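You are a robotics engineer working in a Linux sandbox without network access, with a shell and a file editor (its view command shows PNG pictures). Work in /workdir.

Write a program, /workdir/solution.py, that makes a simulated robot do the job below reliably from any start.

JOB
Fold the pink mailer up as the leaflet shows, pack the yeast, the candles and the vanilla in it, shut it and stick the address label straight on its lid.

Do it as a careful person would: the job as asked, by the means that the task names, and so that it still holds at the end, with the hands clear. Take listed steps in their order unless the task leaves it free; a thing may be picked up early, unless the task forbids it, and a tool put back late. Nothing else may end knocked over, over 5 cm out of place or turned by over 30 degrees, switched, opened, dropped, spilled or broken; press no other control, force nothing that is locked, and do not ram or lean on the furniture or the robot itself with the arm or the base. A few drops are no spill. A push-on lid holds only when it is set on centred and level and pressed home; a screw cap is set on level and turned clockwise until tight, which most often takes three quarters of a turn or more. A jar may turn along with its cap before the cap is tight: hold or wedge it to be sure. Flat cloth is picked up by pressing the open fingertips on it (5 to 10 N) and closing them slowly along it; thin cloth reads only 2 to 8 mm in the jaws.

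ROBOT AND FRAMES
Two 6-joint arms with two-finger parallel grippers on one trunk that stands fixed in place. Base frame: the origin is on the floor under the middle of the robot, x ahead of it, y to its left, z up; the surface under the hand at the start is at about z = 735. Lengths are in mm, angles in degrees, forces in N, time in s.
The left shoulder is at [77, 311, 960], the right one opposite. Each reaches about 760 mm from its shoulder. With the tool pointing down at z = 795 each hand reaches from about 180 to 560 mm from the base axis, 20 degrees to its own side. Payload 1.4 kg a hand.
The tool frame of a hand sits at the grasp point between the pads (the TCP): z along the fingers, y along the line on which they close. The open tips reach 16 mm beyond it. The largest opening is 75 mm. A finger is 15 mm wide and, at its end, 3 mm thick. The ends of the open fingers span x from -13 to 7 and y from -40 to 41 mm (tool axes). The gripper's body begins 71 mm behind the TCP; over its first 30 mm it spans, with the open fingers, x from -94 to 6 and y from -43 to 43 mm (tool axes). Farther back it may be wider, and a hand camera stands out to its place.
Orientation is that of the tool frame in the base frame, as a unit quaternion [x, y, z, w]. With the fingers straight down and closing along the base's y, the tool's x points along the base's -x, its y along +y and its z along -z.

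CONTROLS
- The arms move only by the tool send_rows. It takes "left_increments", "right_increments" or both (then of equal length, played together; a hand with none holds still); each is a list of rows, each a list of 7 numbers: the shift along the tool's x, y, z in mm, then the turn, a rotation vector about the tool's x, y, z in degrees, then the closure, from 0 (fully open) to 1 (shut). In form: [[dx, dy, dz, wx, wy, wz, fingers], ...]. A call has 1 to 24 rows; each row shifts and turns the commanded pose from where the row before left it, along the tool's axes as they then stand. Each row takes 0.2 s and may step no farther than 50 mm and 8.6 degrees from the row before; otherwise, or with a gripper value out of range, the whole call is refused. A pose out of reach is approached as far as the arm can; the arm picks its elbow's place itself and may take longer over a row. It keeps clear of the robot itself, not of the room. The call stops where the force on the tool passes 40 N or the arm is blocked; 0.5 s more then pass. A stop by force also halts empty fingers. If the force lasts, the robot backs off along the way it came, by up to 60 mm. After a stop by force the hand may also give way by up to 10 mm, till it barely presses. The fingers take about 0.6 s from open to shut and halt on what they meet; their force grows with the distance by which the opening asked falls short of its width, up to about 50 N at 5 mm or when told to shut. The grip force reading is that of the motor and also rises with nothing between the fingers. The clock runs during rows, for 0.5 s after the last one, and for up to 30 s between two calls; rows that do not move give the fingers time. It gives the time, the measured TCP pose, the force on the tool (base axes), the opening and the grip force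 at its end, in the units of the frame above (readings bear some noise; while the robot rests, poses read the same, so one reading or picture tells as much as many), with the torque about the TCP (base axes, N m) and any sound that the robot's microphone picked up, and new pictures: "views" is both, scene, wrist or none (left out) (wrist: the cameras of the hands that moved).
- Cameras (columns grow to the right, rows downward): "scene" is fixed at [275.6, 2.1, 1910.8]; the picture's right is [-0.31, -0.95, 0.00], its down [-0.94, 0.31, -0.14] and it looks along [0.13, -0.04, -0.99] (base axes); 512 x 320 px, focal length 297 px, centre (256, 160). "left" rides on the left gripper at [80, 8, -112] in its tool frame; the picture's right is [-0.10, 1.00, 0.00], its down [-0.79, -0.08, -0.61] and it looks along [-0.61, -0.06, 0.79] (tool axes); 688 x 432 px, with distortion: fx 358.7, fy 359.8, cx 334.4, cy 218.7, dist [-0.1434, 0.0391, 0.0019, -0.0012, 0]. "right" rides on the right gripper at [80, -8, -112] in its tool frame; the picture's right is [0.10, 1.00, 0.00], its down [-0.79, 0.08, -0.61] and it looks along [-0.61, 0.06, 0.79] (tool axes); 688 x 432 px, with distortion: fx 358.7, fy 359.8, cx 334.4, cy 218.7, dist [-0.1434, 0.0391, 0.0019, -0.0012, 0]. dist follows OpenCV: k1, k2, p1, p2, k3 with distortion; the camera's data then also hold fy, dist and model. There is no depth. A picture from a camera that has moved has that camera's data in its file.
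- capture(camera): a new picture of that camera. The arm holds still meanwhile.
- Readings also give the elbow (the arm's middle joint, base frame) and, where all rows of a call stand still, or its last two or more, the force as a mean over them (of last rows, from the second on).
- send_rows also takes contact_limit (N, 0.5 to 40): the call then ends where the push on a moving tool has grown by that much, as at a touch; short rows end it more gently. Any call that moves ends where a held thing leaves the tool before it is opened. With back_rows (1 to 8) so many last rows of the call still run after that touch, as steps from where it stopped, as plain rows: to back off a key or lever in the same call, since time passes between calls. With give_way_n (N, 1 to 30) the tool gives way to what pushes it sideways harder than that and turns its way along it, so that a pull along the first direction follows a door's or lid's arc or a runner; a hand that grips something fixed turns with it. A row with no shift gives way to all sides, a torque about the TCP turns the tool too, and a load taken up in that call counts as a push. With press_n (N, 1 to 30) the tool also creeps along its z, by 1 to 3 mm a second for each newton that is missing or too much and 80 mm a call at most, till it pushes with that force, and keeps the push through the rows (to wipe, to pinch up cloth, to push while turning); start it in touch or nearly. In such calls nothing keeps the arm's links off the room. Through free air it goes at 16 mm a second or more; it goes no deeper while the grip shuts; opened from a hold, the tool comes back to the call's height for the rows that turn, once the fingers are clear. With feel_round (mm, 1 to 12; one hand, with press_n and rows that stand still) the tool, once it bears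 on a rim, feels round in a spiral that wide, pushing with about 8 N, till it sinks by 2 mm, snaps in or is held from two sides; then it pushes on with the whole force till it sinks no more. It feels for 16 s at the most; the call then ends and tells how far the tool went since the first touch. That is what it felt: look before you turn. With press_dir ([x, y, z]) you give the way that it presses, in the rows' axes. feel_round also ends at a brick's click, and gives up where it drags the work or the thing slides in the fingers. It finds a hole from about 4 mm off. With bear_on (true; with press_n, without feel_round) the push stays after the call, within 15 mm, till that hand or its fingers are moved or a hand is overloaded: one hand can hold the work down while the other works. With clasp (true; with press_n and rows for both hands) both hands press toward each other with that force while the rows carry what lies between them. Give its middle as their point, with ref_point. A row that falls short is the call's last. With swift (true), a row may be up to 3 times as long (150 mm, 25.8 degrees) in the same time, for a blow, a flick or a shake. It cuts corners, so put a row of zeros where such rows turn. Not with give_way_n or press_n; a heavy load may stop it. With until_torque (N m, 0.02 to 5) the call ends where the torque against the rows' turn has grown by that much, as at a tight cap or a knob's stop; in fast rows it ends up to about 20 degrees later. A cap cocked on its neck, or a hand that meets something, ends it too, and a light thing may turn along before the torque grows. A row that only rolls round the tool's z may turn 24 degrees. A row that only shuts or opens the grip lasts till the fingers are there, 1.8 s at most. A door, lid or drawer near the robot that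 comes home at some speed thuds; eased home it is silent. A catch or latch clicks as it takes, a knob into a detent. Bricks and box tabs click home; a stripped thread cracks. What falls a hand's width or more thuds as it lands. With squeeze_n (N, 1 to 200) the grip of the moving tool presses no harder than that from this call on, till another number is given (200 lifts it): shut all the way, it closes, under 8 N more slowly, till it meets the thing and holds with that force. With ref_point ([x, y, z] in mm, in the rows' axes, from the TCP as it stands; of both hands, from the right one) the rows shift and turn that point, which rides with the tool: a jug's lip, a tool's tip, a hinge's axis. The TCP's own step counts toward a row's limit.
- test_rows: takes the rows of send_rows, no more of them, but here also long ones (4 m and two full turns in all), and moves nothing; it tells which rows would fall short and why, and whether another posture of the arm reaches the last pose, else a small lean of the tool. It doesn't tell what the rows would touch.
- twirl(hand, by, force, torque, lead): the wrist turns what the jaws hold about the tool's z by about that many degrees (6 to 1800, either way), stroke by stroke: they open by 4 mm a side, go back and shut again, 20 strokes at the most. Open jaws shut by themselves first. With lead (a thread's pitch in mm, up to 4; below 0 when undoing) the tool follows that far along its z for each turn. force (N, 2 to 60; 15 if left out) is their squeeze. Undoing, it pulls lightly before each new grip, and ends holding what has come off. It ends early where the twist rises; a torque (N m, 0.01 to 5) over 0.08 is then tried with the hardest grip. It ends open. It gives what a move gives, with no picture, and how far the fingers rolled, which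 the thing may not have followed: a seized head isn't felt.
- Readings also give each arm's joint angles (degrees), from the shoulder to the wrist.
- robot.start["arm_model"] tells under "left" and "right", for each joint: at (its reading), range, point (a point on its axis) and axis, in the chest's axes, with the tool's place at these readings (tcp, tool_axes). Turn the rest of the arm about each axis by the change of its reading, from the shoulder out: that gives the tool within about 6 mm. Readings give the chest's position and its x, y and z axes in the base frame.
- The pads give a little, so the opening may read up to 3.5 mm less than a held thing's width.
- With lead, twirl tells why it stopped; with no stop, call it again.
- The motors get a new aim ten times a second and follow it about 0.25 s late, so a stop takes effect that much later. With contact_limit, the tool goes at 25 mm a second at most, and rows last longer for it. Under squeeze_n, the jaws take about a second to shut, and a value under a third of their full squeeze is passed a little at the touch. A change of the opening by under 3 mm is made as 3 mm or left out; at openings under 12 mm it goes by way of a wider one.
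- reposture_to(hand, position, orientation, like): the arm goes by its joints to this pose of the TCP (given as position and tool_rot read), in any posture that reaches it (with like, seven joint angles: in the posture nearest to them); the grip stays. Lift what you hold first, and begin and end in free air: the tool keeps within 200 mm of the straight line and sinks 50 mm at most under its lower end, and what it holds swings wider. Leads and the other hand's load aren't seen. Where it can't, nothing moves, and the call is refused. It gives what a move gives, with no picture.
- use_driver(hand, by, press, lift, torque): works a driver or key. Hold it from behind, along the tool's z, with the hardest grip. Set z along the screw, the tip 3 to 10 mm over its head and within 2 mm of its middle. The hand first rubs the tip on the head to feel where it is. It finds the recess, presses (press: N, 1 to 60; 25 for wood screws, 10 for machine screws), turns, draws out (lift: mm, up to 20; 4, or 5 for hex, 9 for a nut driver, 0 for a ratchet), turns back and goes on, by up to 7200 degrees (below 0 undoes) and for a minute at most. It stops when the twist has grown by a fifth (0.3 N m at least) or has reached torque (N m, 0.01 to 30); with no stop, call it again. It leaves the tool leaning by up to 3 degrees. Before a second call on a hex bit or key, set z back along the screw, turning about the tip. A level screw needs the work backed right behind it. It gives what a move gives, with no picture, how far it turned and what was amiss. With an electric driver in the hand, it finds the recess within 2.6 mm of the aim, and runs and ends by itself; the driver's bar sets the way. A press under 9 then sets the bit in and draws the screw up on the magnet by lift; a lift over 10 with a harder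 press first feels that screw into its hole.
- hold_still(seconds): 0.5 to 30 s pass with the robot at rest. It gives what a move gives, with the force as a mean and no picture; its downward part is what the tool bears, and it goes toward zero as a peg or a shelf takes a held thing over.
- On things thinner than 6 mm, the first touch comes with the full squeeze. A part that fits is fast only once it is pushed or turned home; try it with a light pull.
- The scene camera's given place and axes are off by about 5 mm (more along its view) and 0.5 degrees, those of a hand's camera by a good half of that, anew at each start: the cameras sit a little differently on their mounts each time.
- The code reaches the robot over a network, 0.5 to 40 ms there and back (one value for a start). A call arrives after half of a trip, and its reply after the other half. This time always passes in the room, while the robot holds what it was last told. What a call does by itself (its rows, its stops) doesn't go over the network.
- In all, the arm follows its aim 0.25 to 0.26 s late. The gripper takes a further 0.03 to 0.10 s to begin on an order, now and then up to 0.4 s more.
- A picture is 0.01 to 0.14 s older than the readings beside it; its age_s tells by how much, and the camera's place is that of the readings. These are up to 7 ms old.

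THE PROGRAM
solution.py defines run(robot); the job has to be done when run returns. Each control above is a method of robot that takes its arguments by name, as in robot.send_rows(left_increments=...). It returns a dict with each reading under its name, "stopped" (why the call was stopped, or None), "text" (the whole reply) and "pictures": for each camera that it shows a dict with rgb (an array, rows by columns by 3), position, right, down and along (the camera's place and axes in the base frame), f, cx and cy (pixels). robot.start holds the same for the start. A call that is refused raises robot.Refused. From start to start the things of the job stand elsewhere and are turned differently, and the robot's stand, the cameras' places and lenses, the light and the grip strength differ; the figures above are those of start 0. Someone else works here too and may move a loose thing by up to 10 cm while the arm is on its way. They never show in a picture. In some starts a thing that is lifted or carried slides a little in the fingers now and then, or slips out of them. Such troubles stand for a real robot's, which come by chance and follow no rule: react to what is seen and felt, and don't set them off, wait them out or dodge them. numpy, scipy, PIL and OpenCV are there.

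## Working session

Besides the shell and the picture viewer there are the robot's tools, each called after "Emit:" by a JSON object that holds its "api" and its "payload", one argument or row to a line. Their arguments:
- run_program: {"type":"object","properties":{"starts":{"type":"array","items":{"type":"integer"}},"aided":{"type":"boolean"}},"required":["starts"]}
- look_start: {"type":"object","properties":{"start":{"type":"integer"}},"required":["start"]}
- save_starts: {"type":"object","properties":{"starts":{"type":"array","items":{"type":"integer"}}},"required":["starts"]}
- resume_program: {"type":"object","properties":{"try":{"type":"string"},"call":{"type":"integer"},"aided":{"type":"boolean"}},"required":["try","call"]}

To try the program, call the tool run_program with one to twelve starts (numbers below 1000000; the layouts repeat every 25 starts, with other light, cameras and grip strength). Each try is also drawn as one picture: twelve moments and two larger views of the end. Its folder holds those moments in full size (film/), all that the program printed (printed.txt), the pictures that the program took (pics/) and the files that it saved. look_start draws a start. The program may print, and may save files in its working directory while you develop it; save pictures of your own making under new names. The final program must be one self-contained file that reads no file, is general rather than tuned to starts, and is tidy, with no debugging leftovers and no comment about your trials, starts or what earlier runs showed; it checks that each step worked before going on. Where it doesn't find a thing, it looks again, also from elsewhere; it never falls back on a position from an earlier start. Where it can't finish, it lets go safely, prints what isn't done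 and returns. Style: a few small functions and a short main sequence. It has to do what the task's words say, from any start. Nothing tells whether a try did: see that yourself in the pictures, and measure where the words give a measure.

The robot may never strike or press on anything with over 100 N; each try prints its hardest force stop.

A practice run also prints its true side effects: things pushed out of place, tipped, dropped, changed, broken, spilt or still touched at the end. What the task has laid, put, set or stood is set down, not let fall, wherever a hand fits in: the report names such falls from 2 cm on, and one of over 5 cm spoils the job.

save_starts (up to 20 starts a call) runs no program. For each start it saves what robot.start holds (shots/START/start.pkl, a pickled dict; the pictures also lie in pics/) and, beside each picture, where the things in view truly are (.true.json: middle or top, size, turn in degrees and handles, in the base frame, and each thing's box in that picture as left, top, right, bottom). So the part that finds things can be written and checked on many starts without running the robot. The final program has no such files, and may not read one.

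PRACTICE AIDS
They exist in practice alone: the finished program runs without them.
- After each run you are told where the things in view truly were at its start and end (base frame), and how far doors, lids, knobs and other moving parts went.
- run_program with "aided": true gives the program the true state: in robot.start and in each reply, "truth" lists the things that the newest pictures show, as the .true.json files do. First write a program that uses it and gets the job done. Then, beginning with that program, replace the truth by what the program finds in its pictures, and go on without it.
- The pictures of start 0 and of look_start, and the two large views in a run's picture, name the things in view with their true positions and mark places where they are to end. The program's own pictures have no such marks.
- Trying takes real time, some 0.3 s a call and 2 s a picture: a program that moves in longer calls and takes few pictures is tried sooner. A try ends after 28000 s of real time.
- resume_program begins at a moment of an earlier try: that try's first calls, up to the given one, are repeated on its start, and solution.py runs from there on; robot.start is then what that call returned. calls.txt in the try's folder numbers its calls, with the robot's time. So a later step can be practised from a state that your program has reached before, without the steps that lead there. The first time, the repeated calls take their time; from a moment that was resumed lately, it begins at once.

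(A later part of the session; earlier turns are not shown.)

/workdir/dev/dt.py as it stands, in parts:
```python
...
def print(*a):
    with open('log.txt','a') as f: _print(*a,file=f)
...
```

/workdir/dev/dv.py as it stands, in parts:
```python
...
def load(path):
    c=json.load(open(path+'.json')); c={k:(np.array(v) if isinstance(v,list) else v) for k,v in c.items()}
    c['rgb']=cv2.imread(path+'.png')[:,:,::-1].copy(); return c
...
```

View /workdir/runs/109_start211/film.png

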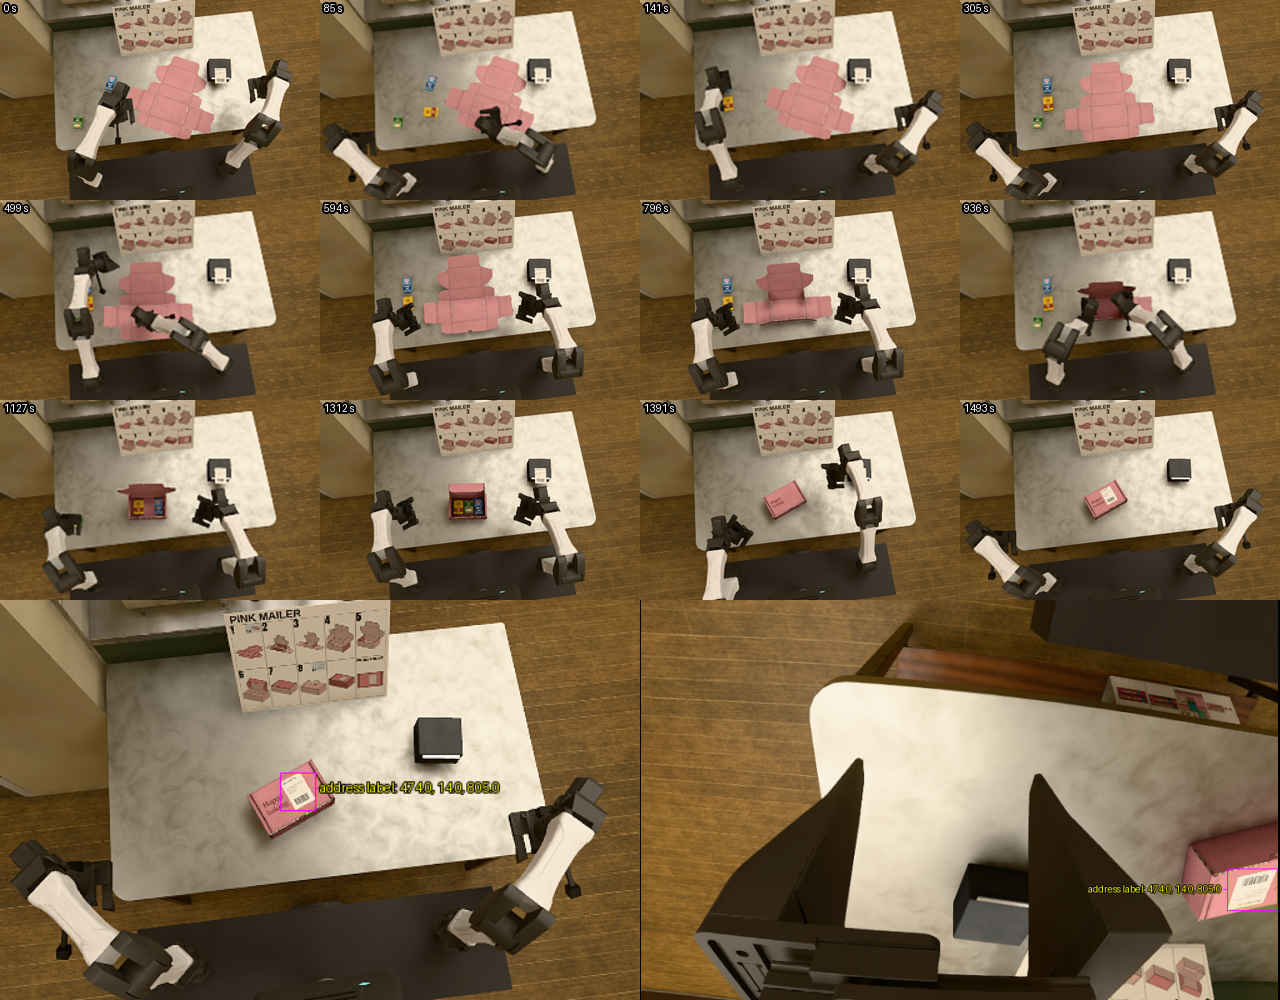

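```bash
cd /workdir; cat runs/109_start201/pics/957_left.json | head -c 700; echo; cat > dev/ends.py <<'E'
"""montage: packed box + finished lid of each run of a batch"""
import cv2,glob,json,sys,numpy as np
def crop(f,P,mm):
    c=json.load(open(f[:-4]+'.json')); im=cv2.imread(f); d=np.array(P)-c['position']; z=d@c['along']
    u,v=c['cx']+c['f']*(d@c['right'])/z,c['cy']+c['f']*(d@c['down'])/z; r=int(mm*c['f']/z)
    return cv2.resize(cv2.getRectSubPix(im,(2*r,2*r),(u,v)),(210,210),interpolation=cv2.INTER_CUBIC)
T=[]
for r in sorted(glob.glob('runs/%s_start*'%sys.argv[1])):
    A=sorted(glob.glob(r+'/pics/*.png'),key=lambda f:int(f.split('/')[-1].split('_')[0])); k=''.join(f.split('_')[-1][0] for f in A)
    i=k.rfind('lllrs',0,len(k)-12)+4
    t=np.hstack([crop(A[i],(420,-20,760),150),crop(A[k.rfind('l')],(465,-20,790),150)])
    cv2.putText(t,r.split('start')[1],(4,18),0,.6,(0,0,0),2); T.append(t)
T+=[T[0]*0]*(-len(T)%3)
cv2.imwrite('tmp/a.png',np.vstack([np.hstack(T[i:i+3]) for i in range(0,len(T),3)]))
E
python3 dev/ends.py 109
```

```text
{"position": [216.4, 292.5, 976.6], "right": [0.7994, 0.5875, 0.1255], "down": [0.0615, -0.2879, 0.9557], "along": [0.5976, -0.7563, -0.2662], "f": 358.7, "cx": 334.4, "cy": 218.7, "fy": 359.8, "dist": [-0.1434, 0.0391, 0.0019, -0.0012, 0], "model": "radial", "age_s": 0.032}
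```

View /workdir/tmp/a.png

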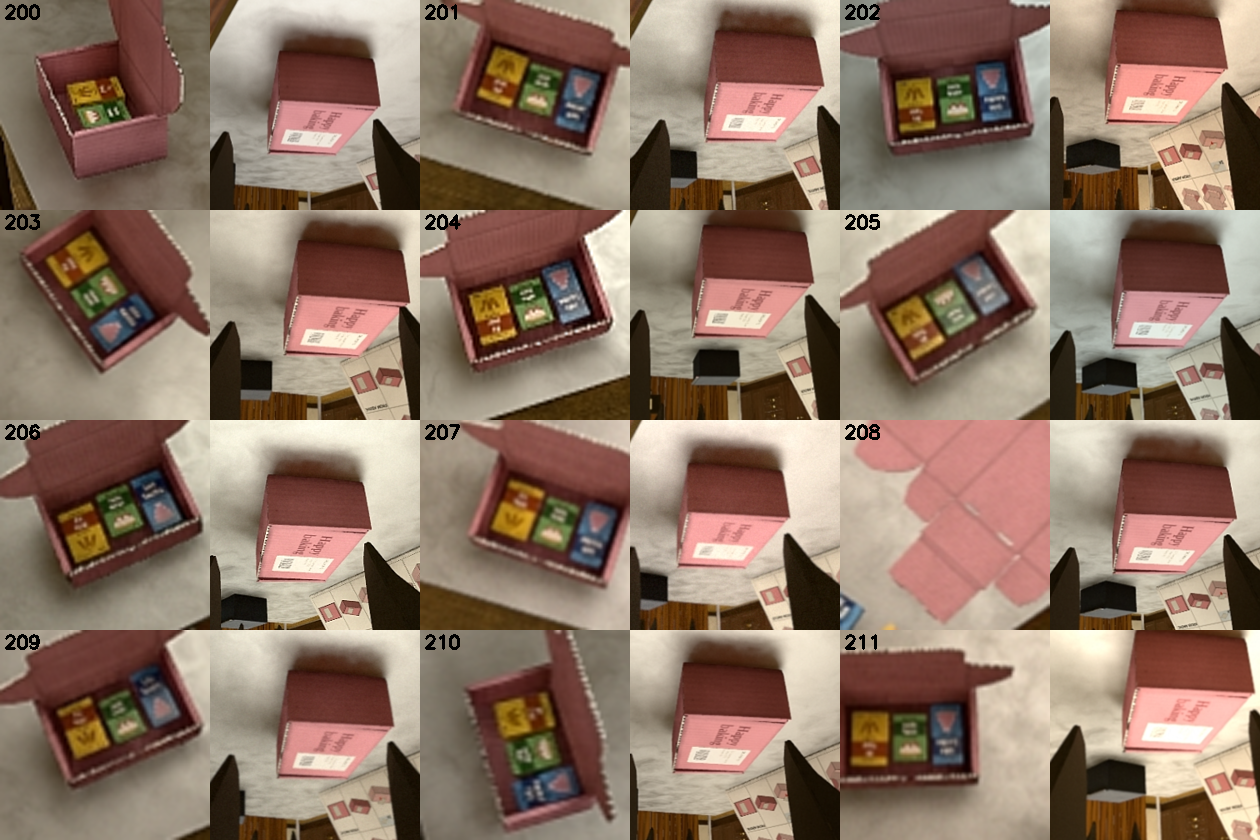

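```bash
cd /workdir; python3 - <<'E'
import cv2,glob,numpy as np
T=[]
for s in (200,208):
    A=sorted(glob.glob('runs/109_start%d/pics/*_left.png'%s),key=lambda f:int(f.split('/')[-1].split('_')[0]))
    print([a.split('/')[-1] for a in A[-12:]])
    T.append(np.hstack([cv2.resize(cv2.imread(f),(516,324)) for f in (A[-11],A[-9])]))
cv2.imwrite('tmp/a.png',np.vstack(T))
E
grep -n -i "print(\|open(\|pickle\|truth\|trial\|debug" solution.py; cmp solution.py tmp/final_109.py
```

```text
['868_left.png', '888_left.png', '923_left.png', '960_left.png', '995_left.png', '1024_left.png', '1034_left.png', '1066_left.png', '1092_left.png', '1097_left.png', '1102_left.png', '1128_left.png']
['789_left.png', '796_left.png', '815_left.png', '847_left.png', '881_left.png', '914_left.png', '940_left.png', '947_left.png', '976_left.png', '1000_left.png', '1005_left.png', '1031_left.png']
41:        print(f"A move failed ({trouble}); going on.")
596:    def footprint(self, state):
624:    def footprint(self, state):
1119:        others = [other.footprint(other.state) for other in (self.box, self.feeder, *self.cartons.values()) if other is not thing]
1120:        return cdist(thing.footprint(state), np.vstack(others)).min()
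1164:    table.station = vec(x, np.clip(table.feeder.footprint(table.feeder.state)[:, 1].max() + 350, *(bot.origin[1] + vec(-42, 25))), 0)
1173:        xs = box.footprint(state)[:, 0]
1342:        clear = min(carton.footprint(carton.state)[:, 1].min() - 290, carton.place.world(-190 * X)[1] - 215) > table.station[1]
1832:            print(f"Stopped: {trouble}. Not done: {', '.join(list(STEPS)[done:])}.")
1835:        print("The mailer is folded, packed, shut and labelled.")
```

View /workdir/tmp/a.png

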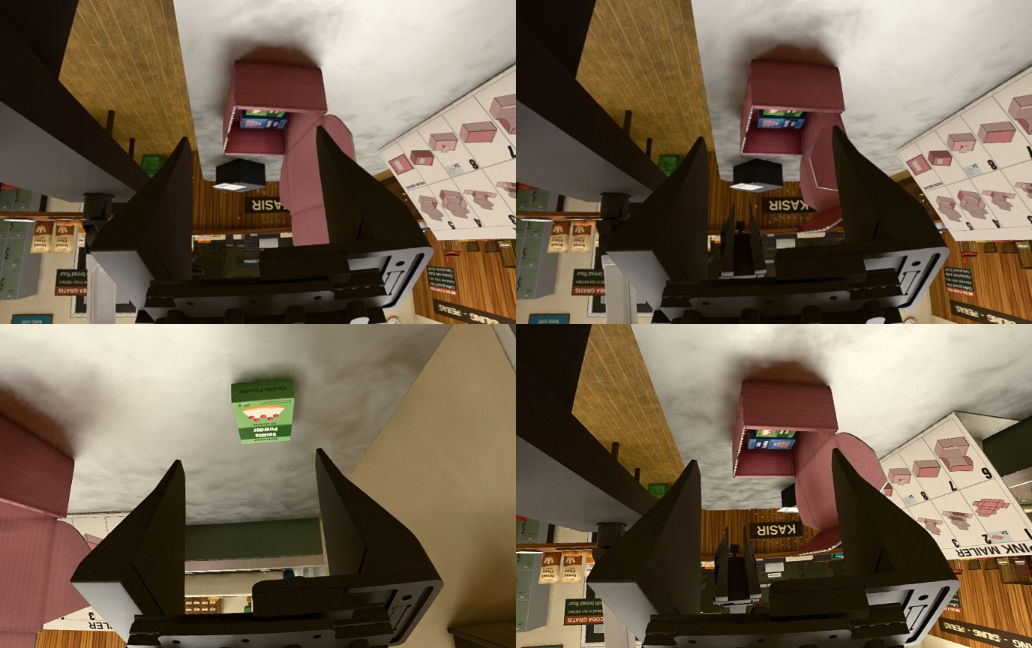

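Emit:
{"api": "run_program", "payload": {
  "starts": [212,213,214,215,216,217,218,219,220,221,222,223]
}}

```text
start 212: the program ran to its end; ended at 1548 s after 1006 calls; force stops 0; side effects: none; picture: runs/110_start212/film.png
truly, at the start (base frame, mm): pink mailer middle [447.0, -50.0, 736.0], turned 119.0 degrees; yeast middle [507.0, 299.0, 745.0], turned -166.0 degrees; pink mailer inside top [444.0, -52.0, 738.0], turned 119.0 degrees; candles middle [430.0, 240.0, 744.0], turned -8.0 degrees; vanilla middle [379.0, 360.0, 744.0], turned 115.0 degrees; address label middle [318.0, -480.0, 810.0], turned -104.0 degrees; label feeder middle [357.0, -490.0, 772.0], turned -104.0 degrees; pink mailer left lid wing middle [334.0, -241.0, 736.0], turned to 0.0 degrees (shut 90.0, open 0.0); pink mailer left back ear middle [423.0, -203.0, 736.0], turned to 0.0 degrees (shut 90.0, open 0.0); pink mailer left inner wall middle [547.0, -233.0, 736.0], turned to 0.0 degrees (shut 90.0, open 0.0); pink mailer tuck flap middle [201.0, -186.0, 736.0], turned to -0.0 degrees (shut 90.0, open 0.0); pink mailer left wall top middle [529.0, -200.0, 736.0], turned to 0.0 degrees (shut 90.0, open 0.0); pink mailer lid middle [280.0, -142.0, 736.0], turned to 0.0 degrees (shut 90.0, open 0.0); pink mailer left outer wall middle [511.0, -167.0, 736.0], turned to 0.0 degrees (shut 90.0, open 0.0)
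truly, at the end (base frame, mm): pink mailer middle [463.0, -29.0, 736.0], turned -64.0 degrees; address label middle [472.0, -49.0, 805.0], turned -65.0 degrees; label feeder middle [357.0, -490.0, 772.0], turned -104.0 degrees
truly, parts that move: pink mailer left lid wing turns from 90 (shut) to 0 (open) degrees: 0 at the start, 0 to 160.9 on the way, 90.6 at the end; pink mailer left back ear turns from 90 (shut) to 0 (open) degrees: 0 at the start, -1.7 to 154.4 on the way, 89.6 at the end; pink mailer left inner wall turns from 90 (shut) to 0 (open) degrees: 0 at the start, 0 to 137.3 on the way, 90 at the end; pink mailer tuck flap turns from 90 (shut) to 0 (open) degrees: -0 at the start, -0 to 117.5 on the way, 88.5 at the end; pink mailer left wall top turns from 90 (shut) to 0 (open) degrees: 0 at the start, -0.5 to 91.8 on the way, 89.4 at the end; pink mailer lid turns from 90 (shut) to 0 (open) degrees: 0 at the start, -32.4 to 91.5 on the way, 91.1 at the end; pink mailer left outer wall turns from 90 (shut) to 0 (open) degrees: 0 at the start, 0 to 90.4 on the way, 89.6 at the end; pink mailer back wall turns from 90 (shut) to 0 (open) degrees: -0 at the start, -0 to 111.5 on the way, 91.1 at the end
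The mailer is folded, packed, shut and labelled.

start 213: the program ran to its end; ended at 1549 s after 983 calls; force stops 0; side effects: none; picture: runs/110_start213/film.png
truly, at the start (base frame, mm): pink mailer middle [372.0, -216.0, 736.0], turned -63.0 degrees; yeast middle [324.0, 123.0, 745.0], turned 178.0 degrees; pink mailer inside top [376.0, -214.0, 738.0], turned -63.0 degrees; candles middle [503.0, 85.0, 744.0], turned 140.0 degrees; vanilla middle [411.0, 217.0, 744.0], turned 141.0 degrees; address label middle [526.0, -568.0, 810.0], turned -94.0 degrees; pink mailer left inner wall middle [277.0, -30.0, 736.0], turned to 0.0 degrees (shut 90.0, open 0.0); pink mailer front wall middle [287.0, -259.0, 736.0], turned to 0.0 degrees (shut 90.0, open 0.0); pink mailer right outer wall middle [433.0, -334.0, 736.0], turned to 0.0 degrees (shut 90.0, open 0.0); pink mailer right front ear middle [344.0, -368.0, 736.0], turned to -0.0 degrees (shut 90.0, open 0.0); pink mailer left wall top middle [294.0, -63.0, 736.0], turned to 0.0 degrees (shut 90.0, open 0.0); pink mailer right wall top middle [450.0, -368.0, 736.0], turned to 0.0 degrees (shut 90.0, open 0.0); pink mailer back wall middle [458.0, -172.0, 736.0], turned to -0.0 degrees (shut 90.0, open 0.0); pink mailer left outer wall middle [312.0, -97.0, 736.0], turned to 0.0 degrees (shut 90.0, open 0.0); pink mailer right back ear middle [512.0, -282.0, 736.0], turned to 0.0 degrees (shut 90.0, open 0.0); pink mailer right inner wall middle [467.0, -401.0, 736.0], turned to 0.0 degrees (shut 90.0, open 0.0)
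truly, at the end (base frame, mm): pink mailer middle [474.0, -33.0, 736.0], turned -67.0 degrees; address label middle [486.0, -52.0, 805.0], turned -68.0 degrees; label feeder middle [566.0, -570.0, 772.0], turned -94.0 degrees
truly, parts that move: pink mailer left inner wall turns from 90 (shut) to 0 (open) degrees: 0 at the start, 0 to 138 on the way, 89.6 at the end; pink mailer front wall turns from 90 (shut) to 0 (open) degrees: 0 at the start, 0 to 143.5 on the way, 89.3 at the end; pink mailer right outer wall turns from 90 (shut) to 0 (open) degrees: 0 at the start, -0.9 to 90.5 on the way, 89.6 at the end; pink mailer right front ear turns from 90 (shut) to 0 (open) degrees: -0 at the start, -19.6 to 154.9 on the way, 89.5 at the end; pink mailer left wall top turns from 90 (shut) to 0 (open) degrees: 0 at the start, 0 to 92.5 on the way, 89.8 at the end; pink mailer right wall top turns from 90 (shut) to 0 (open) degrees: 0 at the start, 0 to 89.2 on the way, 87.7 at the end; pink mailer back wall turns from 90 (shut) to 0 (open) degrees: -0 at the start, -0 to 110.8 on the way, 91.1 at the end; pink mailer left outer wall turns from 90 (shut) to 0 (open) degrees: 0 at the start, 0 to 90.4 on the way, 89.6 at the end
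A move failed (the back wall slipped out of the fingers); going on.
The mailer is folded, packed, shut and labelled.

start 214: the program ran to its end; ended at 1556 s after 1007 calls; force stops 0; side effects: none; picture: runs/110_start214/film.png
truly, at the start (base frame, mm): pink mailer middle [420.0, -182.0, 736.0], turned -102.0 degrees; yeast middle [336.0, 168.0, 745.0], turned -173.0 degrees; pink mailer inside top [424.0, -183.0, 738.0], turned -102.0 degrees; candles middle [621.0, 150.0, 744.0], turned -17.0 degrees; vanilla middle [368.0, 313.0, 744.0], turned -98.0 degrees; address label middle [408.0, -504.0, 810.0], turned -72.0 degrees; pink mailer front wall middle [326.0, -163.0, 736.0], turned to 0.0 degrees (shut 90.0, open 0.0); pink mailer right front ear middle [302.0, -283.0, 736.0], turned to -0.0 degrees (shut 90.0, open 0.0); pink mailer right outer wall middle [393.0, -313.0, 736.0], turned to 0.0 degrees (shut 90.0, open 0.0); pink mailer right wall top middle [385.0, -350.0, 736.0], turned to 0.0 degrees (shut 90.0, open 0.0); pink mailer left front ear middle [352.0, -43.0, 736.0], turned to -0.0 degrees (shut 90.0, open 0.0); pink mailer back wall middle [514.0, -202.0, 736.0], turned to -0.0 degrees (shut 90.0, open 0.0); pink mailer left outer wall middle [447.0, -52.0, 736.0], turned to 0.0 degrees (shut 90.0, open 0.0); pink mailer right back ear middle [487.0, -322.0, 736.0], turned to 0.0 degrees (shut 90.0, open 0.0); pink mailer right inner wall middle [377.0, -386.0, 736.0], turned to 0.0 degrees (shut 90.0, open 0.0); pink mailer left wall top middle [454.0, -15.0, 736.0], turned to 0.0 degrees (shut 90.0, open 0.0)
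truly, at the end (base frame, mm): pink mailer middle [466.0, -23.0, 736.0], turned -67.0 degrees; address label middle [473.0, -40.0, 805.0], turned -68.0 degrees; label feeder middle [446.0, -492.0, 772.0], turned -72.0 degrees
truly, parts that move: pink mailer front wall turns from 90 (shut) to 0 (open) degrees: 0 at the start, 0 to 145.3 on the way, 89.3 at the end; pink mailer right front ear turns from 90 (shut) to 0 (open) degrees: -0 at the start, -24.4 to 154.7 on the way, 89.5 at the end; pink mailer right outer wall turns from 90 (shut) to 0 (open) degrees: 0 at the start, -0.6 to 90.5 on the way, 89.6 at the end; pink mailer right wall top turns from 90 (shut) to 0 (open) degrees: 0 at the start, 0 to 92.3 on the way, 91.1 at the end; pink mailer left front ear turns from 90 (shut) to 0 (open) degrees: -0 at the start, -24.4 to 155.1 on the way, 89.5 at the end; pink mailer back wall turns from 90 (shut) to 0 (open) degrees: -0 at the start, -0 to 111.1 on the way, 91.1 at the end; pink mailer left outer wall turns from 90 (shut) to 0 (open) degrees: 0 at the start, 0 to 90.4 on the way, 89.6 at the end; pink mailer right back ear turns from 90 (shut) to 0 (open) degrees: 0 at the start, -1.4 to 155 on the way, 89.6 at the end
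A move failed (the back wall slipped out of the fingers); going on.
The mailer is folded, packed, shut and labelled.

start 215: the program ran to its end; ended at 1506 s after 980 calls; force stops 1, the hardest at 40 N; side effects: none; picture: runs/110_start215/film.png
truly, at the start (base frame, mm): pink mailer middle [435.0, -192.0, 736.0], turned -109.0 degrees; yeast middle [372.0, 35.0, 745.0], turned 122.0 degrees; pink mailer inside top [439.0, -193.0, 738.0], turned -109.0 degrees; candles middle [534.0, 110.0, 744.0], turned -85.0 degrees; vanilla middle [481.0, 240.0, 744.0], turned 100.0 degrees; address label middle [518.0, -521.0, 810.0], turned -88.0 degrees; pink mailer front wall middle [345.0, -160.0, 736.0], turned to 0.0 degrees (shut 90.0, open 0.0); pink mailer right front ear middle [305.0, -276.0, 736.0], turned to -0.0 degrees (shut 90.0, open 0.0); pink mailer right outer wall middle [391.0, -318.0, 736.0], turned to 0.0 degrees (shut 90.0, open 0.0); pink mailer right wall top middle [378.0, -353.0, 736.0], turned to 0.0 degrees (shut 90.0, open 0.0); pink mailer left front ear middle [387.0, -45.0, 736.0], turned to -0.0 degrees (shut 90.0, open 0.0); pink mailer right inner wall middle [366.0, -388.0, 736.0], turned to 0.0 degrees (shut 90.0, open 0.0); pink mailer back wall middle [526.0, -224.0, 736.0], turned to -0.0 degrees (shut 90.0, open 0.0); pink mailer right back ear middle [484.0, -339.0, 736.0], turned to 0.0 degrees (shut 90.0, open 0.0); pink mailer left outer wall middle [479.0, -67.0, 736.0], turned to 0.0 degrees (shut 90.0, open 0.0); pink mailer left wall top middle [492.0, -31.0, 736.0], turned to 0.0 degrees (shut 90.0, open 0.0)
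truly, at the end (base frame, mm): pink mailer middle [452.0, -30.0, 736.0], turned -68.0 degrees; address label middle [461.0, -53.0, 805.0], turned -69.0 degrees; label feeder middle [559.0, -519.0, 772.0], turned -88.0 degrees
truly, parts that move: pink mailer front wall turns from 90 (shut) to 0 (open) degrees: 0 at the start, 0 to 147 on the way, 89.3 at the end; pink mailer right front ear turns from 90 (shut) to 0 (open) degrees: -0 at the start, -27.9 to 155.7 on the way, 89.5 at the end; pink mailer right outer wall turns from 90 (shut) to 0 (open) degrees: 0 at the start, -1 to 90.5 on the way, 89.6 at the end; pink mailer right wall top turns from 90 (shut) to 0 (open) degrees: 0 at the start, 0 to 92.4 on the way, 90.8 at the end; pink mailer left front ear turns from 90 (shut) to 0 (open) degrees: -0 at the start, -27.9 to 154.6 on the way, 89.5 at the end; pink mailer right inner wall turns from 90 (shut) to 0 (open) degrees: 0 at the start, 0 to 135.9 on the way, 88.6 at the end; pink mailer back wall turns from 90 (shut) to 0 (open) degrees: -0 at the start, -0 to 110.8 on the way, 91.1 at the end; pink mailer right back ear turns from 90 (shut) to 0 (open) degrees: 0 at the start, -1.4 to 152.8 on the way, 89.6 at the end
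A move failed (the back wall slipped out of the fingers); going on.
A move failed (stopped in row 16 (right hand): the force on the tool passed its limit at 40 N (the readings are from after the stop); the commanded pose is now the measured one); going on.
The mailer is folded, packed, shut and labelled.

start 216: the program ran to its end; ended at 733 s after 480 calls; force stops 0; side effects: none; picture: runs/110_start216/film.png
truly, at the start (base frame, mm): pink mailer middle [423.0, -97.0, 736.0], turned -66.0 degrees; yeast middle [325.0, 271.0, 745.0], turned 148.0 degrees; pink mailer inside top [426.0, -95.0, 738.0], turned -66.0 degrees; candles middle [470.0, 403.0, 744.0], turned -42.0 degrees; vanilla middle [480.0, 281.0, 744.0], turned -64.0 degrees; address label middle [447.0, -411.0, 810.0], turned -126.0 degrees; label feeder middle [480.0, -435.0, 772.0], turned -126.0 degrees; pink mailer left inner wall middle [337.0, 93.0, 736.0], turned to 0.0 degrees (shut 90.0, open 0.0); pink mailer left wall top middle [353.0, 59.0, 736.0], turned to 0.0 degrees (shut 90.0, open 0.0); pink mailer left outer wall middle [368.0, 25.0, 736.0], turned to 0.0 degrees (shut 90.0, open 0.0); pink mailer left front ear middle [286.0, -23.0, 736.0], turned to -0.0 degrees (shut 90.0, open 0.0); pink mailer left back ear middle [459.0, 54.0, 736.0], turned to 0.0 degrees (shut 90.0, open 0.0); pink mailer right front ear middle [386.0, -247.0, 736.0], turned to -0.0 degrees (shut 90.0, open 0.0); pink mailer right inner wall middle [508.0, -286.0, 736.0], turned to 0.0 degrees (shut 90.0, open 0.0); pink mailer right wall top middle [492.0, -252.0, 736.0], turned to 0.0 degrees (shut 90.0, open 0.0); pink mailer left lid wing middle [551.0, 85.0, 736.0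], turned to 0.0 degrees (shut 90.0, open 0.0)
truly, at the end (base frame, mm): pink mailer middle [382.0, -8.0, 740.0], turned -88.0 degrees; yeast middle [623.0, 323.0, 745.0], turned 90.0 degrees; pink mailer inside top [386.0, -7.0, 742.0], turned -88.0 degrees; candles middle [470.0, 403.0, 744.0], turned -42.0 degrees; vanilla middle [522.0, 323.0, 744.0], turned -90.0 degrees; address label middle [447.0, -411.0, 810.0], turned -126.0 degrees; label feeder middle [480.0, -435.0, 772.0], turned -126.0 degrees; pink mailer right inner wall middle [390.0, -213.0, 755.0], turned to 21.3 degrees (shut 90.0, open 0.0); pink mailer left inner wall middle [375.0, 198.0, 753.0], turned to 20.4 degrees (shut 90.0, open 0.0); pink mailer right front ear middle [292.0, -134.0, 747.0], turned to 1.0 degrees (shut 90.0, open 0.0); pink mailer right wall top middle [388.0, -178.0, 741.0], turned to 0.8 degrees (shut 90.0, open 0.0)
truly, parts that move: pink mailer left inner wall turns from 90 (shut) to 0 (open) degrees: 0 at the start, 0 to 45.4 on the way, 20.4 at the end; pink mailer left wall top turns from 90 (shut) to 0 (open) degrees: 0 at the start, -0.1 to 1.8 on the way, -0.1 at the end; pink mailer left outer wall turns from 90 (shut) to 0 (open) degrees: 0 at the start, -0.1 to 0.4 on the way, 0.4 at the end; pink mailer left front ear turns from 90 (shut) to 0 (open) degrees: -0 at the start, -0 to 0.2 on the way, 0.2 at the end; pink mailer left back ear turns from 90 (shut) to 0 (open) degrees: 0 at the start, 0 to 0.2 on the way, 0.2 at the end; pink mailer right front ear turns from 90 (shut) to 0 (open) degrees: -0 at the start, -0 to 1 on the way, 1 at the end; pink mailer right inner wall turns from 90 (shut) to 0 (open) degrees: 0 at the start, 0 to 45.1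 on the way, 21.3 at the end; pink mailer right wall top turns from 90 (shut) to 0 (open) degrees: 0 at the start, 0 to 0.8 on the way, 0.8 at the end
A move failed (the back wall slipped out of the fingers); going on.
A move failed (the back wall slipped out of the fingers); going on.
A move failed (the back wall slipped out of the fingers); going on.
A move failed (the back wall slipped out of the fingers); going on.
A move failed (the back wall slipped out of the fingers); going on.
A move failed (the back wall slipped out of the fingers); going on.
A move failed (the back wall slipped out of the fingers); going on.
A move failed (the back wall slipped out of the fingers); going on.
Stopped: the fold stays at 1 degrees. Not done: lift the lid, push the blank on, crease the front wall, raise the front wall, raise the back wall, turn in the left back ear, turn in the right back ear, turn in the left front ear, turn in the right front ear, lock the left wall, lock the right wall, pack the cartons, bend the flap, fold the left wing, fold the right wing, shut the lid, turn the box, stick on the label.

start 217: the program ran to its end; ended at 1452 s after 927 calls; force stops 0; side effects: none; picture: runs/110_start217/film.png
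truly, at the start (base frame, mm): pink mailer middle [386.0, -38.0, 736.0], turned -91.0 degrees; yeast middle [507.0, 184.0, 745.0], turned 140.0 degrees; pink mailer inside top [390.0, -38.0, 738.0], turned -91.0 degrees; candles middle [479.0, 285.0, 744.0], turned 82.0 degrees; vanilla middle [474.0, 392.0, 744.0], turned 102.0 degrees; address label middle [432.0, -404.0, 810.0], turned -98.0 degrees; pink mailer front wall middle [290.0, -37.0, 736.0], turned to 0.0 degrees (shut 90.0, open 0.0); pink mailer right front ear middle [289.0, -159.0, 736.0], turned to -0.0 degrees (shut 90.0, open 0.0); pink mailer right outer wall middle [384.0, -171.0, 736.0], turned to 0.0 degrees (shut 90.0, open 0.0); pink mailer right wall top middle [383.0, -209.0, 736.0], turned to 0.0 degrees (shut 90.0, open 0.0); pink mailer back wall middle [482.0, -40.0, 736.0], turned to -0.0 degrees (shut 90.0, open 0.0); pink mailer left front ear middle [293.0, 86.0, 736.0], turned to -0.0 degrees (shut 90.0, open 0.0); pink mailer right back ear middle [479.0, -162.0, 736.0], turned to 0.0 degrees (shut 90.0, open 0.0); pink mailer right inner wall middle [383.0, -246.0, 736.0], turned to 0.0 degrees (shut 90.0, open 0.0); pink mailer left outer wall middle [388.0, 95.0, 736.0], turned to 0.0 degrees (shut 90.0, open 0.0); pink mailer left wall top middle [388.0, 133.0, 736.0], turned to 0.0 degrees (shut 90.0, open 0.0)
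truly, at the end (base frame, mm): address label middle [469.0, -7.0, 805.0], turned -68.0 degrees; label feeder middle [472.0, -409.0, 772.0], turned -98.0 degrees
truly, parts that move: pink mailer front wall turns from 90 (shut) to 0 (open) degrees: 0 at the start, 0 to 145.3 on the way, 89.3 at the end; pink mailer right front ear turns from 90 (shut) to 0 (open) degrees: -0 at the start, -24.5 to 155 on the way, 89.5 at the end; pink mailer right outer wall turns from 90 (shut) to 0 (open) degrees: 0 at the start, 0 to 90.5 on the way, 89.6 at the end; pink mailer right wall top turns from 90 (shut) to 0 (open) degrees: 0 at the start, 0 to 93.3 on the way, 91.9 at the end; pink mailer back wall turns from 90 (shut) to 0 (open) degrees: -0 at the start, -0 to 111.7 on the way, 91 at the end; pink mailer left front ear turns from 90 (shut) to 0 (open) degrees: -0 at the start, -24.5 to 154.7 on the way, 89.5 at the end; pink mailer right back ear turns from 90 (shut) to 0 (open) degrees: 0 at the start, -1.7 to 153 on the way, 89.6 at the end; pink mailer right inner wall turns from 90 (shut) to 0 (open) degrees: 0 at the start, 0 to 136.4 on the way, 87.5 at the end
A move failed (the back wall slipped out of the fingers); going on.
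The mailer is folded, packed, shut and labelled.

start 218: the program ran to its end; ended at 1492 s after 982 calls; force stops 0; side effects: none; picture: runs/110_start218/film.png
truly, at the start (base frame, mm): pink mailer middle [317.0, -53.0, 736.0], turned -97.0 degrees; yeast middle [418.0, 411.0, 745.0], turned -24.0 degrees; pink mailer inside top [321.0, -54.0, 738.0], turned -97.0 degrees; candles middle [462.0, 224.0, 744.0], turned 106.0 degrees; vanilla middle [319.0, 394.0, 744.0], turned -59.0 degrees; address label middle [466.0, -380.0, 810.0], turned -80.0 degrees; pink mailer front wall middle [222.0, -42.0, 736.0], turned to 0.0 degrees (shut 90.0, open 0.0); pink mailer right front ear middle [209.0, -164.0, 736.0], turned to -0.0 degrees (shut 90.0, open 0.0); pink mailer right outer wall middle [301.0, -185.0, 736.0], turned to 0.0 degrees (shut 90.0, open 0.0); pink mailer back wall middle [412.0, -64.0, 736.0], turned to -0.0 degrees (shut 90.0, open 0.0); pink mailer left inner wall middle [341.0, 154.0, 736.0], turned to 0.0 degrees (shut 90.0, open 0.0); pink mailer left front ear middle [237.0, 80.0, 736.0], turned to -0.0 degrees (shut 90.0, open 0.0); pink mailer left outer wall middle [332.0, 79.0, 736.0], turned to 0.0 degrees (shut 90.0, open 0.0); pink mailer right wall top middle [297.0, -223.0, 736.0], turned to 0.0 degrees (shut 90.0, open 0.0); pink mailer right back ear middle [397.0, -186.0, 736.0], turned to 0.0 degrees (shut 90.0, open 0.0); pink mailer left wall top middle [337.0, 117.0, 736.0], turned to 0.0 degrees (shut 90.0, open 0.0)
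truly, at the end (base frame, mm): pink mailer middle [466.0, 31.0, 736.0], turned -71.0 degrees; address label middle [475.0, 11.0, 805.0], turned -71.0 degrees; label feeder middle [506.0, -373.0, 772.0], turned -80.0 degrees
truly, parts that move: pink mailer front wall turns from 90 (shut) to 0 (open) degrees: 0 at the start, 0 to 145.3 on the way, 89.3 at the end; pink mailer right front ear turns from 90 (shut) to 0 (open) degrees: -0 at the start, -24.4 to 155.8 on the way, 89.6 at the end; pink mailer right outer wall turns from 90 (shut) to 0 (open) degrees: 0 at the start, -0.1 to 90.5 on the way, 89.6 at the end; pink mailer back wall turns from 90 (shut) to 0 (open) degrees: -0 at the start, -0 to 111.1 on the way, 91 at the end; pink mailer left inner wall turns from 90 (shut) to 0 (open) degrees: 0 at the start, 0 to 136.1 on the way, 90.1 at the end; pink mailer left front ear turns from 90 (shut) to 0 (open) degrees: -0 at the start, -24.4 to 154.4 on the way, 89.6 at the end; pink mailer left outer wall turns from 90 (shut) to 0 (open) degrees: 0 at the start, -0.1 to 90.5 on the way, 89.6 at the end; pink mailer right wall top turns from 90 (shut) to 0 (open) degrees: 0 at the start, -0.4 to 92.2 on the way, 91.1 at the end
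A move failed (the right hand fell short); going on.
A move failed (the right hand fell short); going on.
A move failed (the right hand fell short); going on.
The mailer is folded, packed, shut and labelled.

start 219: the program ran to its end; ended at 1475 s after 965 calls; force stops 0; side effects: none; picture: runs/110_start219/film.png
truly, at the start (base frame, mm): pink mailer middle [394.0, -218.0, 736.0], turned -94.0 degrees; yeast middle [445.0, 95.0, 745.0], turned 78.0 degrees; pink mailer inside top [398.0, -218.0, 738.0], turned -94.0 degrees; candles middle [570.0, 93.0, 744.0], turned 107.0 degrees; vanilla middle [394.0, 261.0, 744.0], turned -10.0 degrees; address label middle [608.0, -491.0, 810.0], turned -68.0 degrees; pink mailer front wall middle [298.0, -212.0, 736.0], turned to 0.0 degrees (shut 90.0, open 0.0); pink mailer left inner wall middle [407.0, -10.0, 736.0], turned to 0.0 degrees (shut 90.0, open 0.0); pink mailer right front ear middle [292.0, -334.0, 736.0], turned to -0.0 degrees (shut 90.0, open 0.0); pink mailer left wall top middle [405.0, -48.0, 736.0], turned to 0.0 degrees (shut 90.0, open 0.0); pink mailer left front ear middle [307.0, -90.0, 736.0], turned to -0.0 degrees (shut 90.0, open 0.0); pink mailer right outer wall middle [385.0, -351.0, 736.0], turned to 0.0 degrees (shut 90.0, open 0.0); pink mailer left outer wall middle [402.0, -85.0, 736.0], turned to 0.0 degrees (shut 90.0, open 0.0); pink mailer right wall top middle [383.0, -389.0, 736.0], turned to 0.0 degrees (shut 90.0, open 0.0); pink mailer back wall middle [490.0, -224.0, 736.0], turned to -0.0 degrees (shut 90.0, open 0.0); pink mailer right inner wall middle [381.0, -426.0, 736.0], turned to 0.0 degrees (shut 90.0, open 0.0)
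truly, at the end (base frame, mm): pink mailer middle [457.0, -38.0, 736.0], turned -66.0 degrees; address label middle [470.0, -56.0, 805.0], turned -66.0 degrees
truly, parts that move: pink mailer front wall turns from 90 (shut) to 0 (open) degrees: 0 at the start, 0 to 145.3 on the way, 89.3 at the end; pink mailer left inner wall turns from 90 (shut) to 0 (open) degrees: 0 at the start, 0 to 135.9 on the way, 89.4 at the end; pink mailer right front ear turns from 90 (shut) to 0 (open) degrees: -0 at the start, -24.5 to 154.4 on the way, 89.5 at the end; pink mailer left wall top turns from 90 (shut) to 0 (open) degrees: 0 at the start, -0.4 to 92 on the way, 90 at the end; pink mailer left front ear turns from 90 (shut) to 0 (open) degrees: -0 at the start, -24.5 to 154.5 on the way, 89.5 at the end; pink mailer right outer wall turns from 90 (shut) to 0 (open) degrees: 0 at the start, -1.3 to 90.5 on the way, 89.6 at the end; pink mailer left outer wall turns from 90 (shut) to 0 (open) degrees: 0 at the start, -0.1 to 90.5 on the way, 89.6 at the end; pink mailer right wall top turns from 90 (shut) to 0 (open) degrees: 0 at the start, 0 to 92.8 on the way, 91.6 at the end
A move failed (the left hand came down on something); going on.
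The mailer is folded, packed, shut and labelled.

start 220: the program ran to its end; ended at 1529 s after 987 calls; force stops 0; side effects: none; picture: runs/110_start220/film.png
truly, at the start (base frame, mm): pink mailer middle [342.0, -192.0, 736.0], turned -112.0 degrees; yeast middle [298.0, 50.0, 745.0], turned -136.0 degrees; pink mailer inside top [346.0, -194.0, 738.0], turned -112.0 degrees; candles middle [451.0, 266.0, 744.0], turned 44.0 degrees; vanilla middle [283.0, 217.0, 744.0], turned 24.0 degrees; address label middle [473.0, -581.0, 810.0], turned -92.0 degrees; pink mailer right outer wall middle [293.0, -316.0, 736.0], turned to 0.0 degrees (shut 90.0, open 0.0); pink mailer front wall middle [253.0, -157.0, 736.0], turned to 0.0 degrees (shut 90.0, open 0.0); pink mailer back wall middle [431.0, -228.0, 736.0], turned to -0.0 degrees (shut 90.0, open 0.0); pink mailer right front ear middle [209.0, -271.0, 736.0], turned to -0.0 degrees (shut 90.0, open 0.0); pink mailer right wall top middle [279.0, -351.0, 736.0], turned to 0.0 degrees (shut 90.0, open 0.0); pink mailer right back ear middle [384.0, -341.0, 736.0], turned to 0.0 degrees (shut 90.0, open 0.0); pink mailer right inner wall middle [265.0, -385.0, 736.0], turned to 0.0 degrees (shut 90.0, open 0.0); pink mailer left outer wall middle [392.0, -69.0, 736.0], turned to 0.0 degrees (shut 90.0, open 0.0); pink mailer left front ear middle [300.0, -43.0, 736.0], turned to -0.0 degrees (shut 90.0, open 0.0); pink mailer left back ear middle [476.0, -114.0, 736.0], turned to 0.0 degrees (shut 90.0, open 0.0)
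truly, at the end (base frame, mm): pink mailer middle [456.0, -35.0, 736.0], turned -69.0 degrees; address label middle [467.0, -55.0, 805.0], turned -69.0 degrees; label feeder middle [514.0, -582.0, 772.0], turned -92.0 degrees
truly, parts that move: pink mailer right outer wall turns from 90 (shut) to 0 (open) degrees: 0 at the start, -1 to 90.5 on the way, 89.6 at the end; pink mailer front wall turns from 90 (shut) to 0 (open) degrees: 0 at the start, 0 to 146.2 on the way, 89.3 at the end; pink mailer back wall turns from 90 (shut) to 0 (open) degrees: -0 at the start, -0 to 110.5 on the way, 91 at the end; pink mailer right front ear turns from 90 (shut) to 0 (open) degrees: -0 at the start, -26.8 to 155.1 on the way, 89.5 at the end; pink mailer right wall top turns from 90 (shut) to 0 (open) degrees: 0 at the start, -0.1 to 92.3 on the way, 91.2 at the end; pink mailer right back ear turns from 90 (shut) to 0 (open) degrees: 0 at the start, -1.4 to 154.5 on the way, 89.6 at the end; pink mailer right inner wall turns from 90 (shut) to 0 (open) degrees: 0 at the start, 0 to 136.9 on the way, 88.2 at the end; pink mailer left outer wall turns from 90 (shut) to 0 (open) degrees: 0 at the start, -0.1 to 90.5 on the way, 89.6 at the end
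A move failed (the left hand came down on something); going on.
A move failed (the back wall slipped out of the fingers); going on.
The mailer is folded, packed, shut and labelled.

start 221: the program ran to its end; ended at 1966 s after 1289 calls; force stops 0; side effects: none; picture: runs/110_start221/film.png
truly, at the start (base frame, mm): pink mailer middle [421.0, -56.0, 736.0], turned -98.0 degrees; yeast middle [366.0, 287.0, 745.0], turned -111.0 degrees; pink mailer inside top [425.0, -57.0, 738.0], turned -98.0 degrees; candles middle [562.0, 166.0, 744.0], turned -168.0 degrees; vanilla middle [502.0, 378.0, 744.0], turned 163.0 degrees; address label middle [392.0, -428.0, 810.0], turned -68.0 degrees; pink mailer right front ear middle [310.0, -165.0, 736.0], turned to -0.0 degrees (shut 90.0, open 0.0); pink mailer left front ear middle [344.0, 78.0, 736.0], turned to -0.0 degrees (shut 90.0, open 0.0); pink mailer front wall middle [326.0, -43.0, 736.0], turned to 0.0 degrees (shut 90.0, open 0.0); pink mailer right outer wall middle [403.0, -188.0, 736.0], turned to 0.0 degrees (shut 90.0, open 0.0); pink mailer left inner wall middle [449.0, 150.0, 736.0], turned to 0.0 degrees (shut 90.0, open 0.0); pink mailer left wall top middle [444.0, 113.0, 736.0], turned to 0.0 degrees (shut 90.0, open 0.0); pink mailer right wall top middle [398.0, -225.0, 736.0], turned to 0.0 degrees (shut 90.0, open 0.0); pink mailer left outer wall middle [439.0, 76.0, 736.0], turned to 0.0 degrees (shut 90.0, open 0.0); pink mailer right inner wall middle [393.0, -262.0, 736.0], turned to 0.0 degrees (shut 90.0, open 0.0); pink mailer right back ear middle [498.0, -190.0, 736.0], turned to 0.0 degrees (shut 90.0, open 0.0)
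truly, at the end (base frame, mm): pink mailer middle [458.0, 27.0, 736.0], turned -64.0 degrees; address label middle [470.0, 6.0, 805.0], turned -64.0 degrees; label feeder middle [429.0, -413.0, 772.0], turned -68.0 degrees
truly, parts that move: pink mailer right front ear turns from 90 (shut) to 0 (open) degrees: -0 at the start, -10.6 to 154.4 on the way, 89.6 at the end; pink mailer left front ear turns from 90 (shut) to 0 (open) degrees: -0 at the start, -10.6 to 154.5 on the way, 89.6 at the end; pink mailer front wall turns from 90 (shut) to 0 (open) degrees: 0 at the start, 0 to 140.1 on the way, 89.3 at the end; pink mailer right outer wall turns from 90 (shut) to 0 (open) degrees: 0 at the start, 0 to 90.5 on the way, 89.6 at the end; pink mailer left inner wall turns from 90 (shut) to 0 (open) degrees: 0 at the start, 0 to 135.5 on the way, 98.3 at the end; pink mailer left wall top turns from 90 (shut) to 0 (open) degrees: 0 at the start, -0.1 to 83.6 on the way, 81 at the end; pink mailer right wall top turns from 90 (shut) to 0 (open) degrees: 0 at the start, -0.1 to 92.7 on the way, 91.1 at the end; pink mailer left outer wall turns from 90 (shut) to 0 (open) degrees: 0 at the start, -1 to 90.4 on the way, 89.7 at the end
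A move failed (the back wall slipped out of the fingers); going on.
A move failed (the lid did not follow the fingers); going on.
A move failed (the lid did not follow the fingers); going on.
A move failed (the lid did not follow the fingers); going on.
A move failed (the lid did not follow the fingers); going on.
The mailer is folded, packed, shut and labelled.

start 222: the program ran to its end; ended at 1514 s after 974 calls; force stops 0; side effects: none; picture: runs/110_start222/film.png
truly, at the start (base frame, mm): pink mailer middle [303.0, -134.0, 736.0], turned -104.0 degrees; yeast middle [331.0, 208.0, 745.0], turned 154.0 degrees; pink mailer inside top [307.0, -135.0, 738.0], turned -104.0 degrees; candles middle [554.0, 47.0, 744.0], turned -40.0 degrees; vanilla middle [438.0, 194.0, 744.0], turned 15.0 degrees; address label middle [448.0, -524.0, 810.0], turned -112.0 degrees; pink mailer left front ear middle [242.0, 8.0, 736.0], turned to -0.0 degrees (shut 90.0, open 0.0); pink mailer left wall top middle [345.0, 31.0, 736.0], turned to 0.0 degrees (shut 90.0, open 0.0); pink mailer left outer wall middle [336.0, -5.0, 736.0], turned to 0.0 degrees (shut 90.0, open 0.0); pink mailer left inner wall middle [355.0, 68.0, 736.0], turned to 0.0 degrees (shut 90.0, open 0.0); pink mailer front wall middle [210.0, -110.0, 736.0], turned to 0.0 degrees (shut 90.0, open 0.0); pink mailer left back ear middle [425.0, -39.0, 736.0], turned to 0.0 degrees (shut 90.0, open 0.0); pink mailer right outer wall middle [270.0, -263.0, 736.0], turned to 0.0 degrees (shut 90.0, open 0.0); pink mailer back wall middle [396.0, -158.0, 736.0], turned to -0.0 degrees (shut 90.0, open 0.0); pink mailer right front ear middle [180.0, -229.0, 736.0], turned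 to -0.0 degrees (shut 90.0, open 0.0); pink mailer right wall top middle [260.0, -300.0, 736.0], turned to 0.0 degrees (shut 90.0, open 0.0)
truly, at the end (base frame, mm): pink mailer middle [470.0, -44.0, 736.0], turned -66.0 degrees; address label middle [479.0, -63.0, 805.0], turned -67.0 degrees; label feeder middle [486.0, -539.0, 772.0], turned -112.0 degrees
truly, parts that move: pink mailer left front ear turns from 90 (shut) to 0 (open) degrees: -0 at the start, -13.7 to 154.8 on the way, 89.5 at the end; pink mailer left wall top turns from 90 (shut) to 0 (open) degrees: 0 at the start, -0.4 to 91.8 on the way, 89.7 at the end; pink mailer left outer wall turns from 90 (shut) to 0 (open) degrees: 0 at the start, -0.1 to 90.4 on the way, 89.6 at the end; pink mailer left inner wall turns from 90 (shut) to 0 (open) degrees: 0 at the start, 0 to 136.8 on the way, 89.7 at the end; pink mailer front wall turns from 90 (shut) to 0 (open) degrees: 0 at the start, 0 to 141.6 on the way, 89.3 at the end; pink mailer left back ear turns from 90 (shut) to 0 (open) degrees: 0 at the start, -1.8 to 156.7 on the way, 89.6 at the end; pink mailer right outer wall turns from 90 (shut) to 0 (open) degrees: 0 at the start, -0.8 to 90.5 on the way, 89.6 at the end; pink mailer back wall turns from 90 (shut) to 0 (open) degrees: -0 at the start, -0 to 111.3 on the way, 91.1 at the end
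The mailer is folded, packed, shut and labelled.

start 223: the program ran to its end; ended at 1488 s after 969 calls; force stops 0; side effects: none; picture: runs/110_start223/film.png
truly, at the start (base frame, mm): pink mailer middle [410.0, -183.0, 736.0], turned -104.0 degrees; yeast middle [331.0, 130.0, 745.0], turned 25.0 degrees; pink mailer inside top [414.0, -184.0, 738.0], turned -104.0 degrees; candles middle [594.0, 62.0, 744.0], turned -138.0 degrees; vanilla middle [476.0, 150.0, 744.0], turned -73.0 degrees; address label middle [566.0, -504.0, 810.0], turned -70.0 degrees; pink mailer front wall middle [317.0, -160.0, 736.0], turned to 0.0 degrees (shut 90.0, open 0.0); pink mailer right front ear middle [288.0, -279.0, 736.0], turned to -0.0 degrees (shut 90.0, open 0.0); pink mailer right outer wall middle [378.0, -312.0, 736.0], turned to 0.0 degrees (shut 90.0, open 0.0); pink mailer right wall top middle [369.0, -349.0, 736.0], turned to 0.0 degrees (shut 90.0, open 0.0); pink mailer left front ear middle [348.0, -41.0, 736.0], turned to -0.0 degrees (shut 90.0, open 0.0); pink mailer back wall middle [503.0, -207.0, 736.0], turned to -0.0 degrees (shut 90.0, open 0.0); pink mailer right back ear middle [472.0, -325.0, 736.0], turned to 0.0 degrees (shut 90.0, open 0.0); pink mailer right inner wall middle [360.0, -385.0, 736.0], turned to 0.0 degrees (shut 90.0, open 0.0); pink mailer left outer wall middle [442.0, -54.0, 736.0], turned to 0.0 degrees (shut 90.0, open 0.0); pink mailer left wall top middle [452.0, -18.0, 736.0], turned to 0.0 degrees (shut 90.0, open 0.0)
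truly, at the end (base frame, mm): pink mailer middle [464.0, -43.0, 736.0], turned -68.0 degrees; address label middle [472.0, -65.0, 805.0], turned -68.0 degrees
truly, parts that move: pink mailer front wall turns from 90 (shut) to 0 (open) degrees: 0 at the start, 0 to 147.4 on the way, 89.3 at the end; pink mailer right front ear turns from 90 (shut) to 0 (open) degrees: -0 at the start, -28.9 to 154.5 on the way, 89.5 at the end; pink mailer right outer wall turns from 90 (shut) to 0 (open) degrees: 0 at the start, -0.8 to 90.5 on the way, 89.6 at the end; pink mailer right wall top turns from 90 (shut) to 0 (open) degrees: 0 at the start, 0 to 92.9 on the way, 91.7 at the end; pink mailer left front ear turns from 90 (shut) to 0 (open) degrees: -0 at the start, -28.9 to 154.8 on the way, 89.5 at the end; pink mailer back wall turns from 90 (shut) to 0 (open) degrees: -0 at the start, -0 to 111.3 on the way, 91.1 at the end; pink mailer right back ear turns from 90 (shut) to 0 (open) degrees: 0 at the start, -1.4 to 153.4 on the way, 89.6 at the end; pink mailer right inner wall turns from 90 (shut) to 0 (open) degrees: 0 at the start, 0 to 136.9 on the way, 87.7 at the end
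The mailer is folded, packed, shut and labelled.
```

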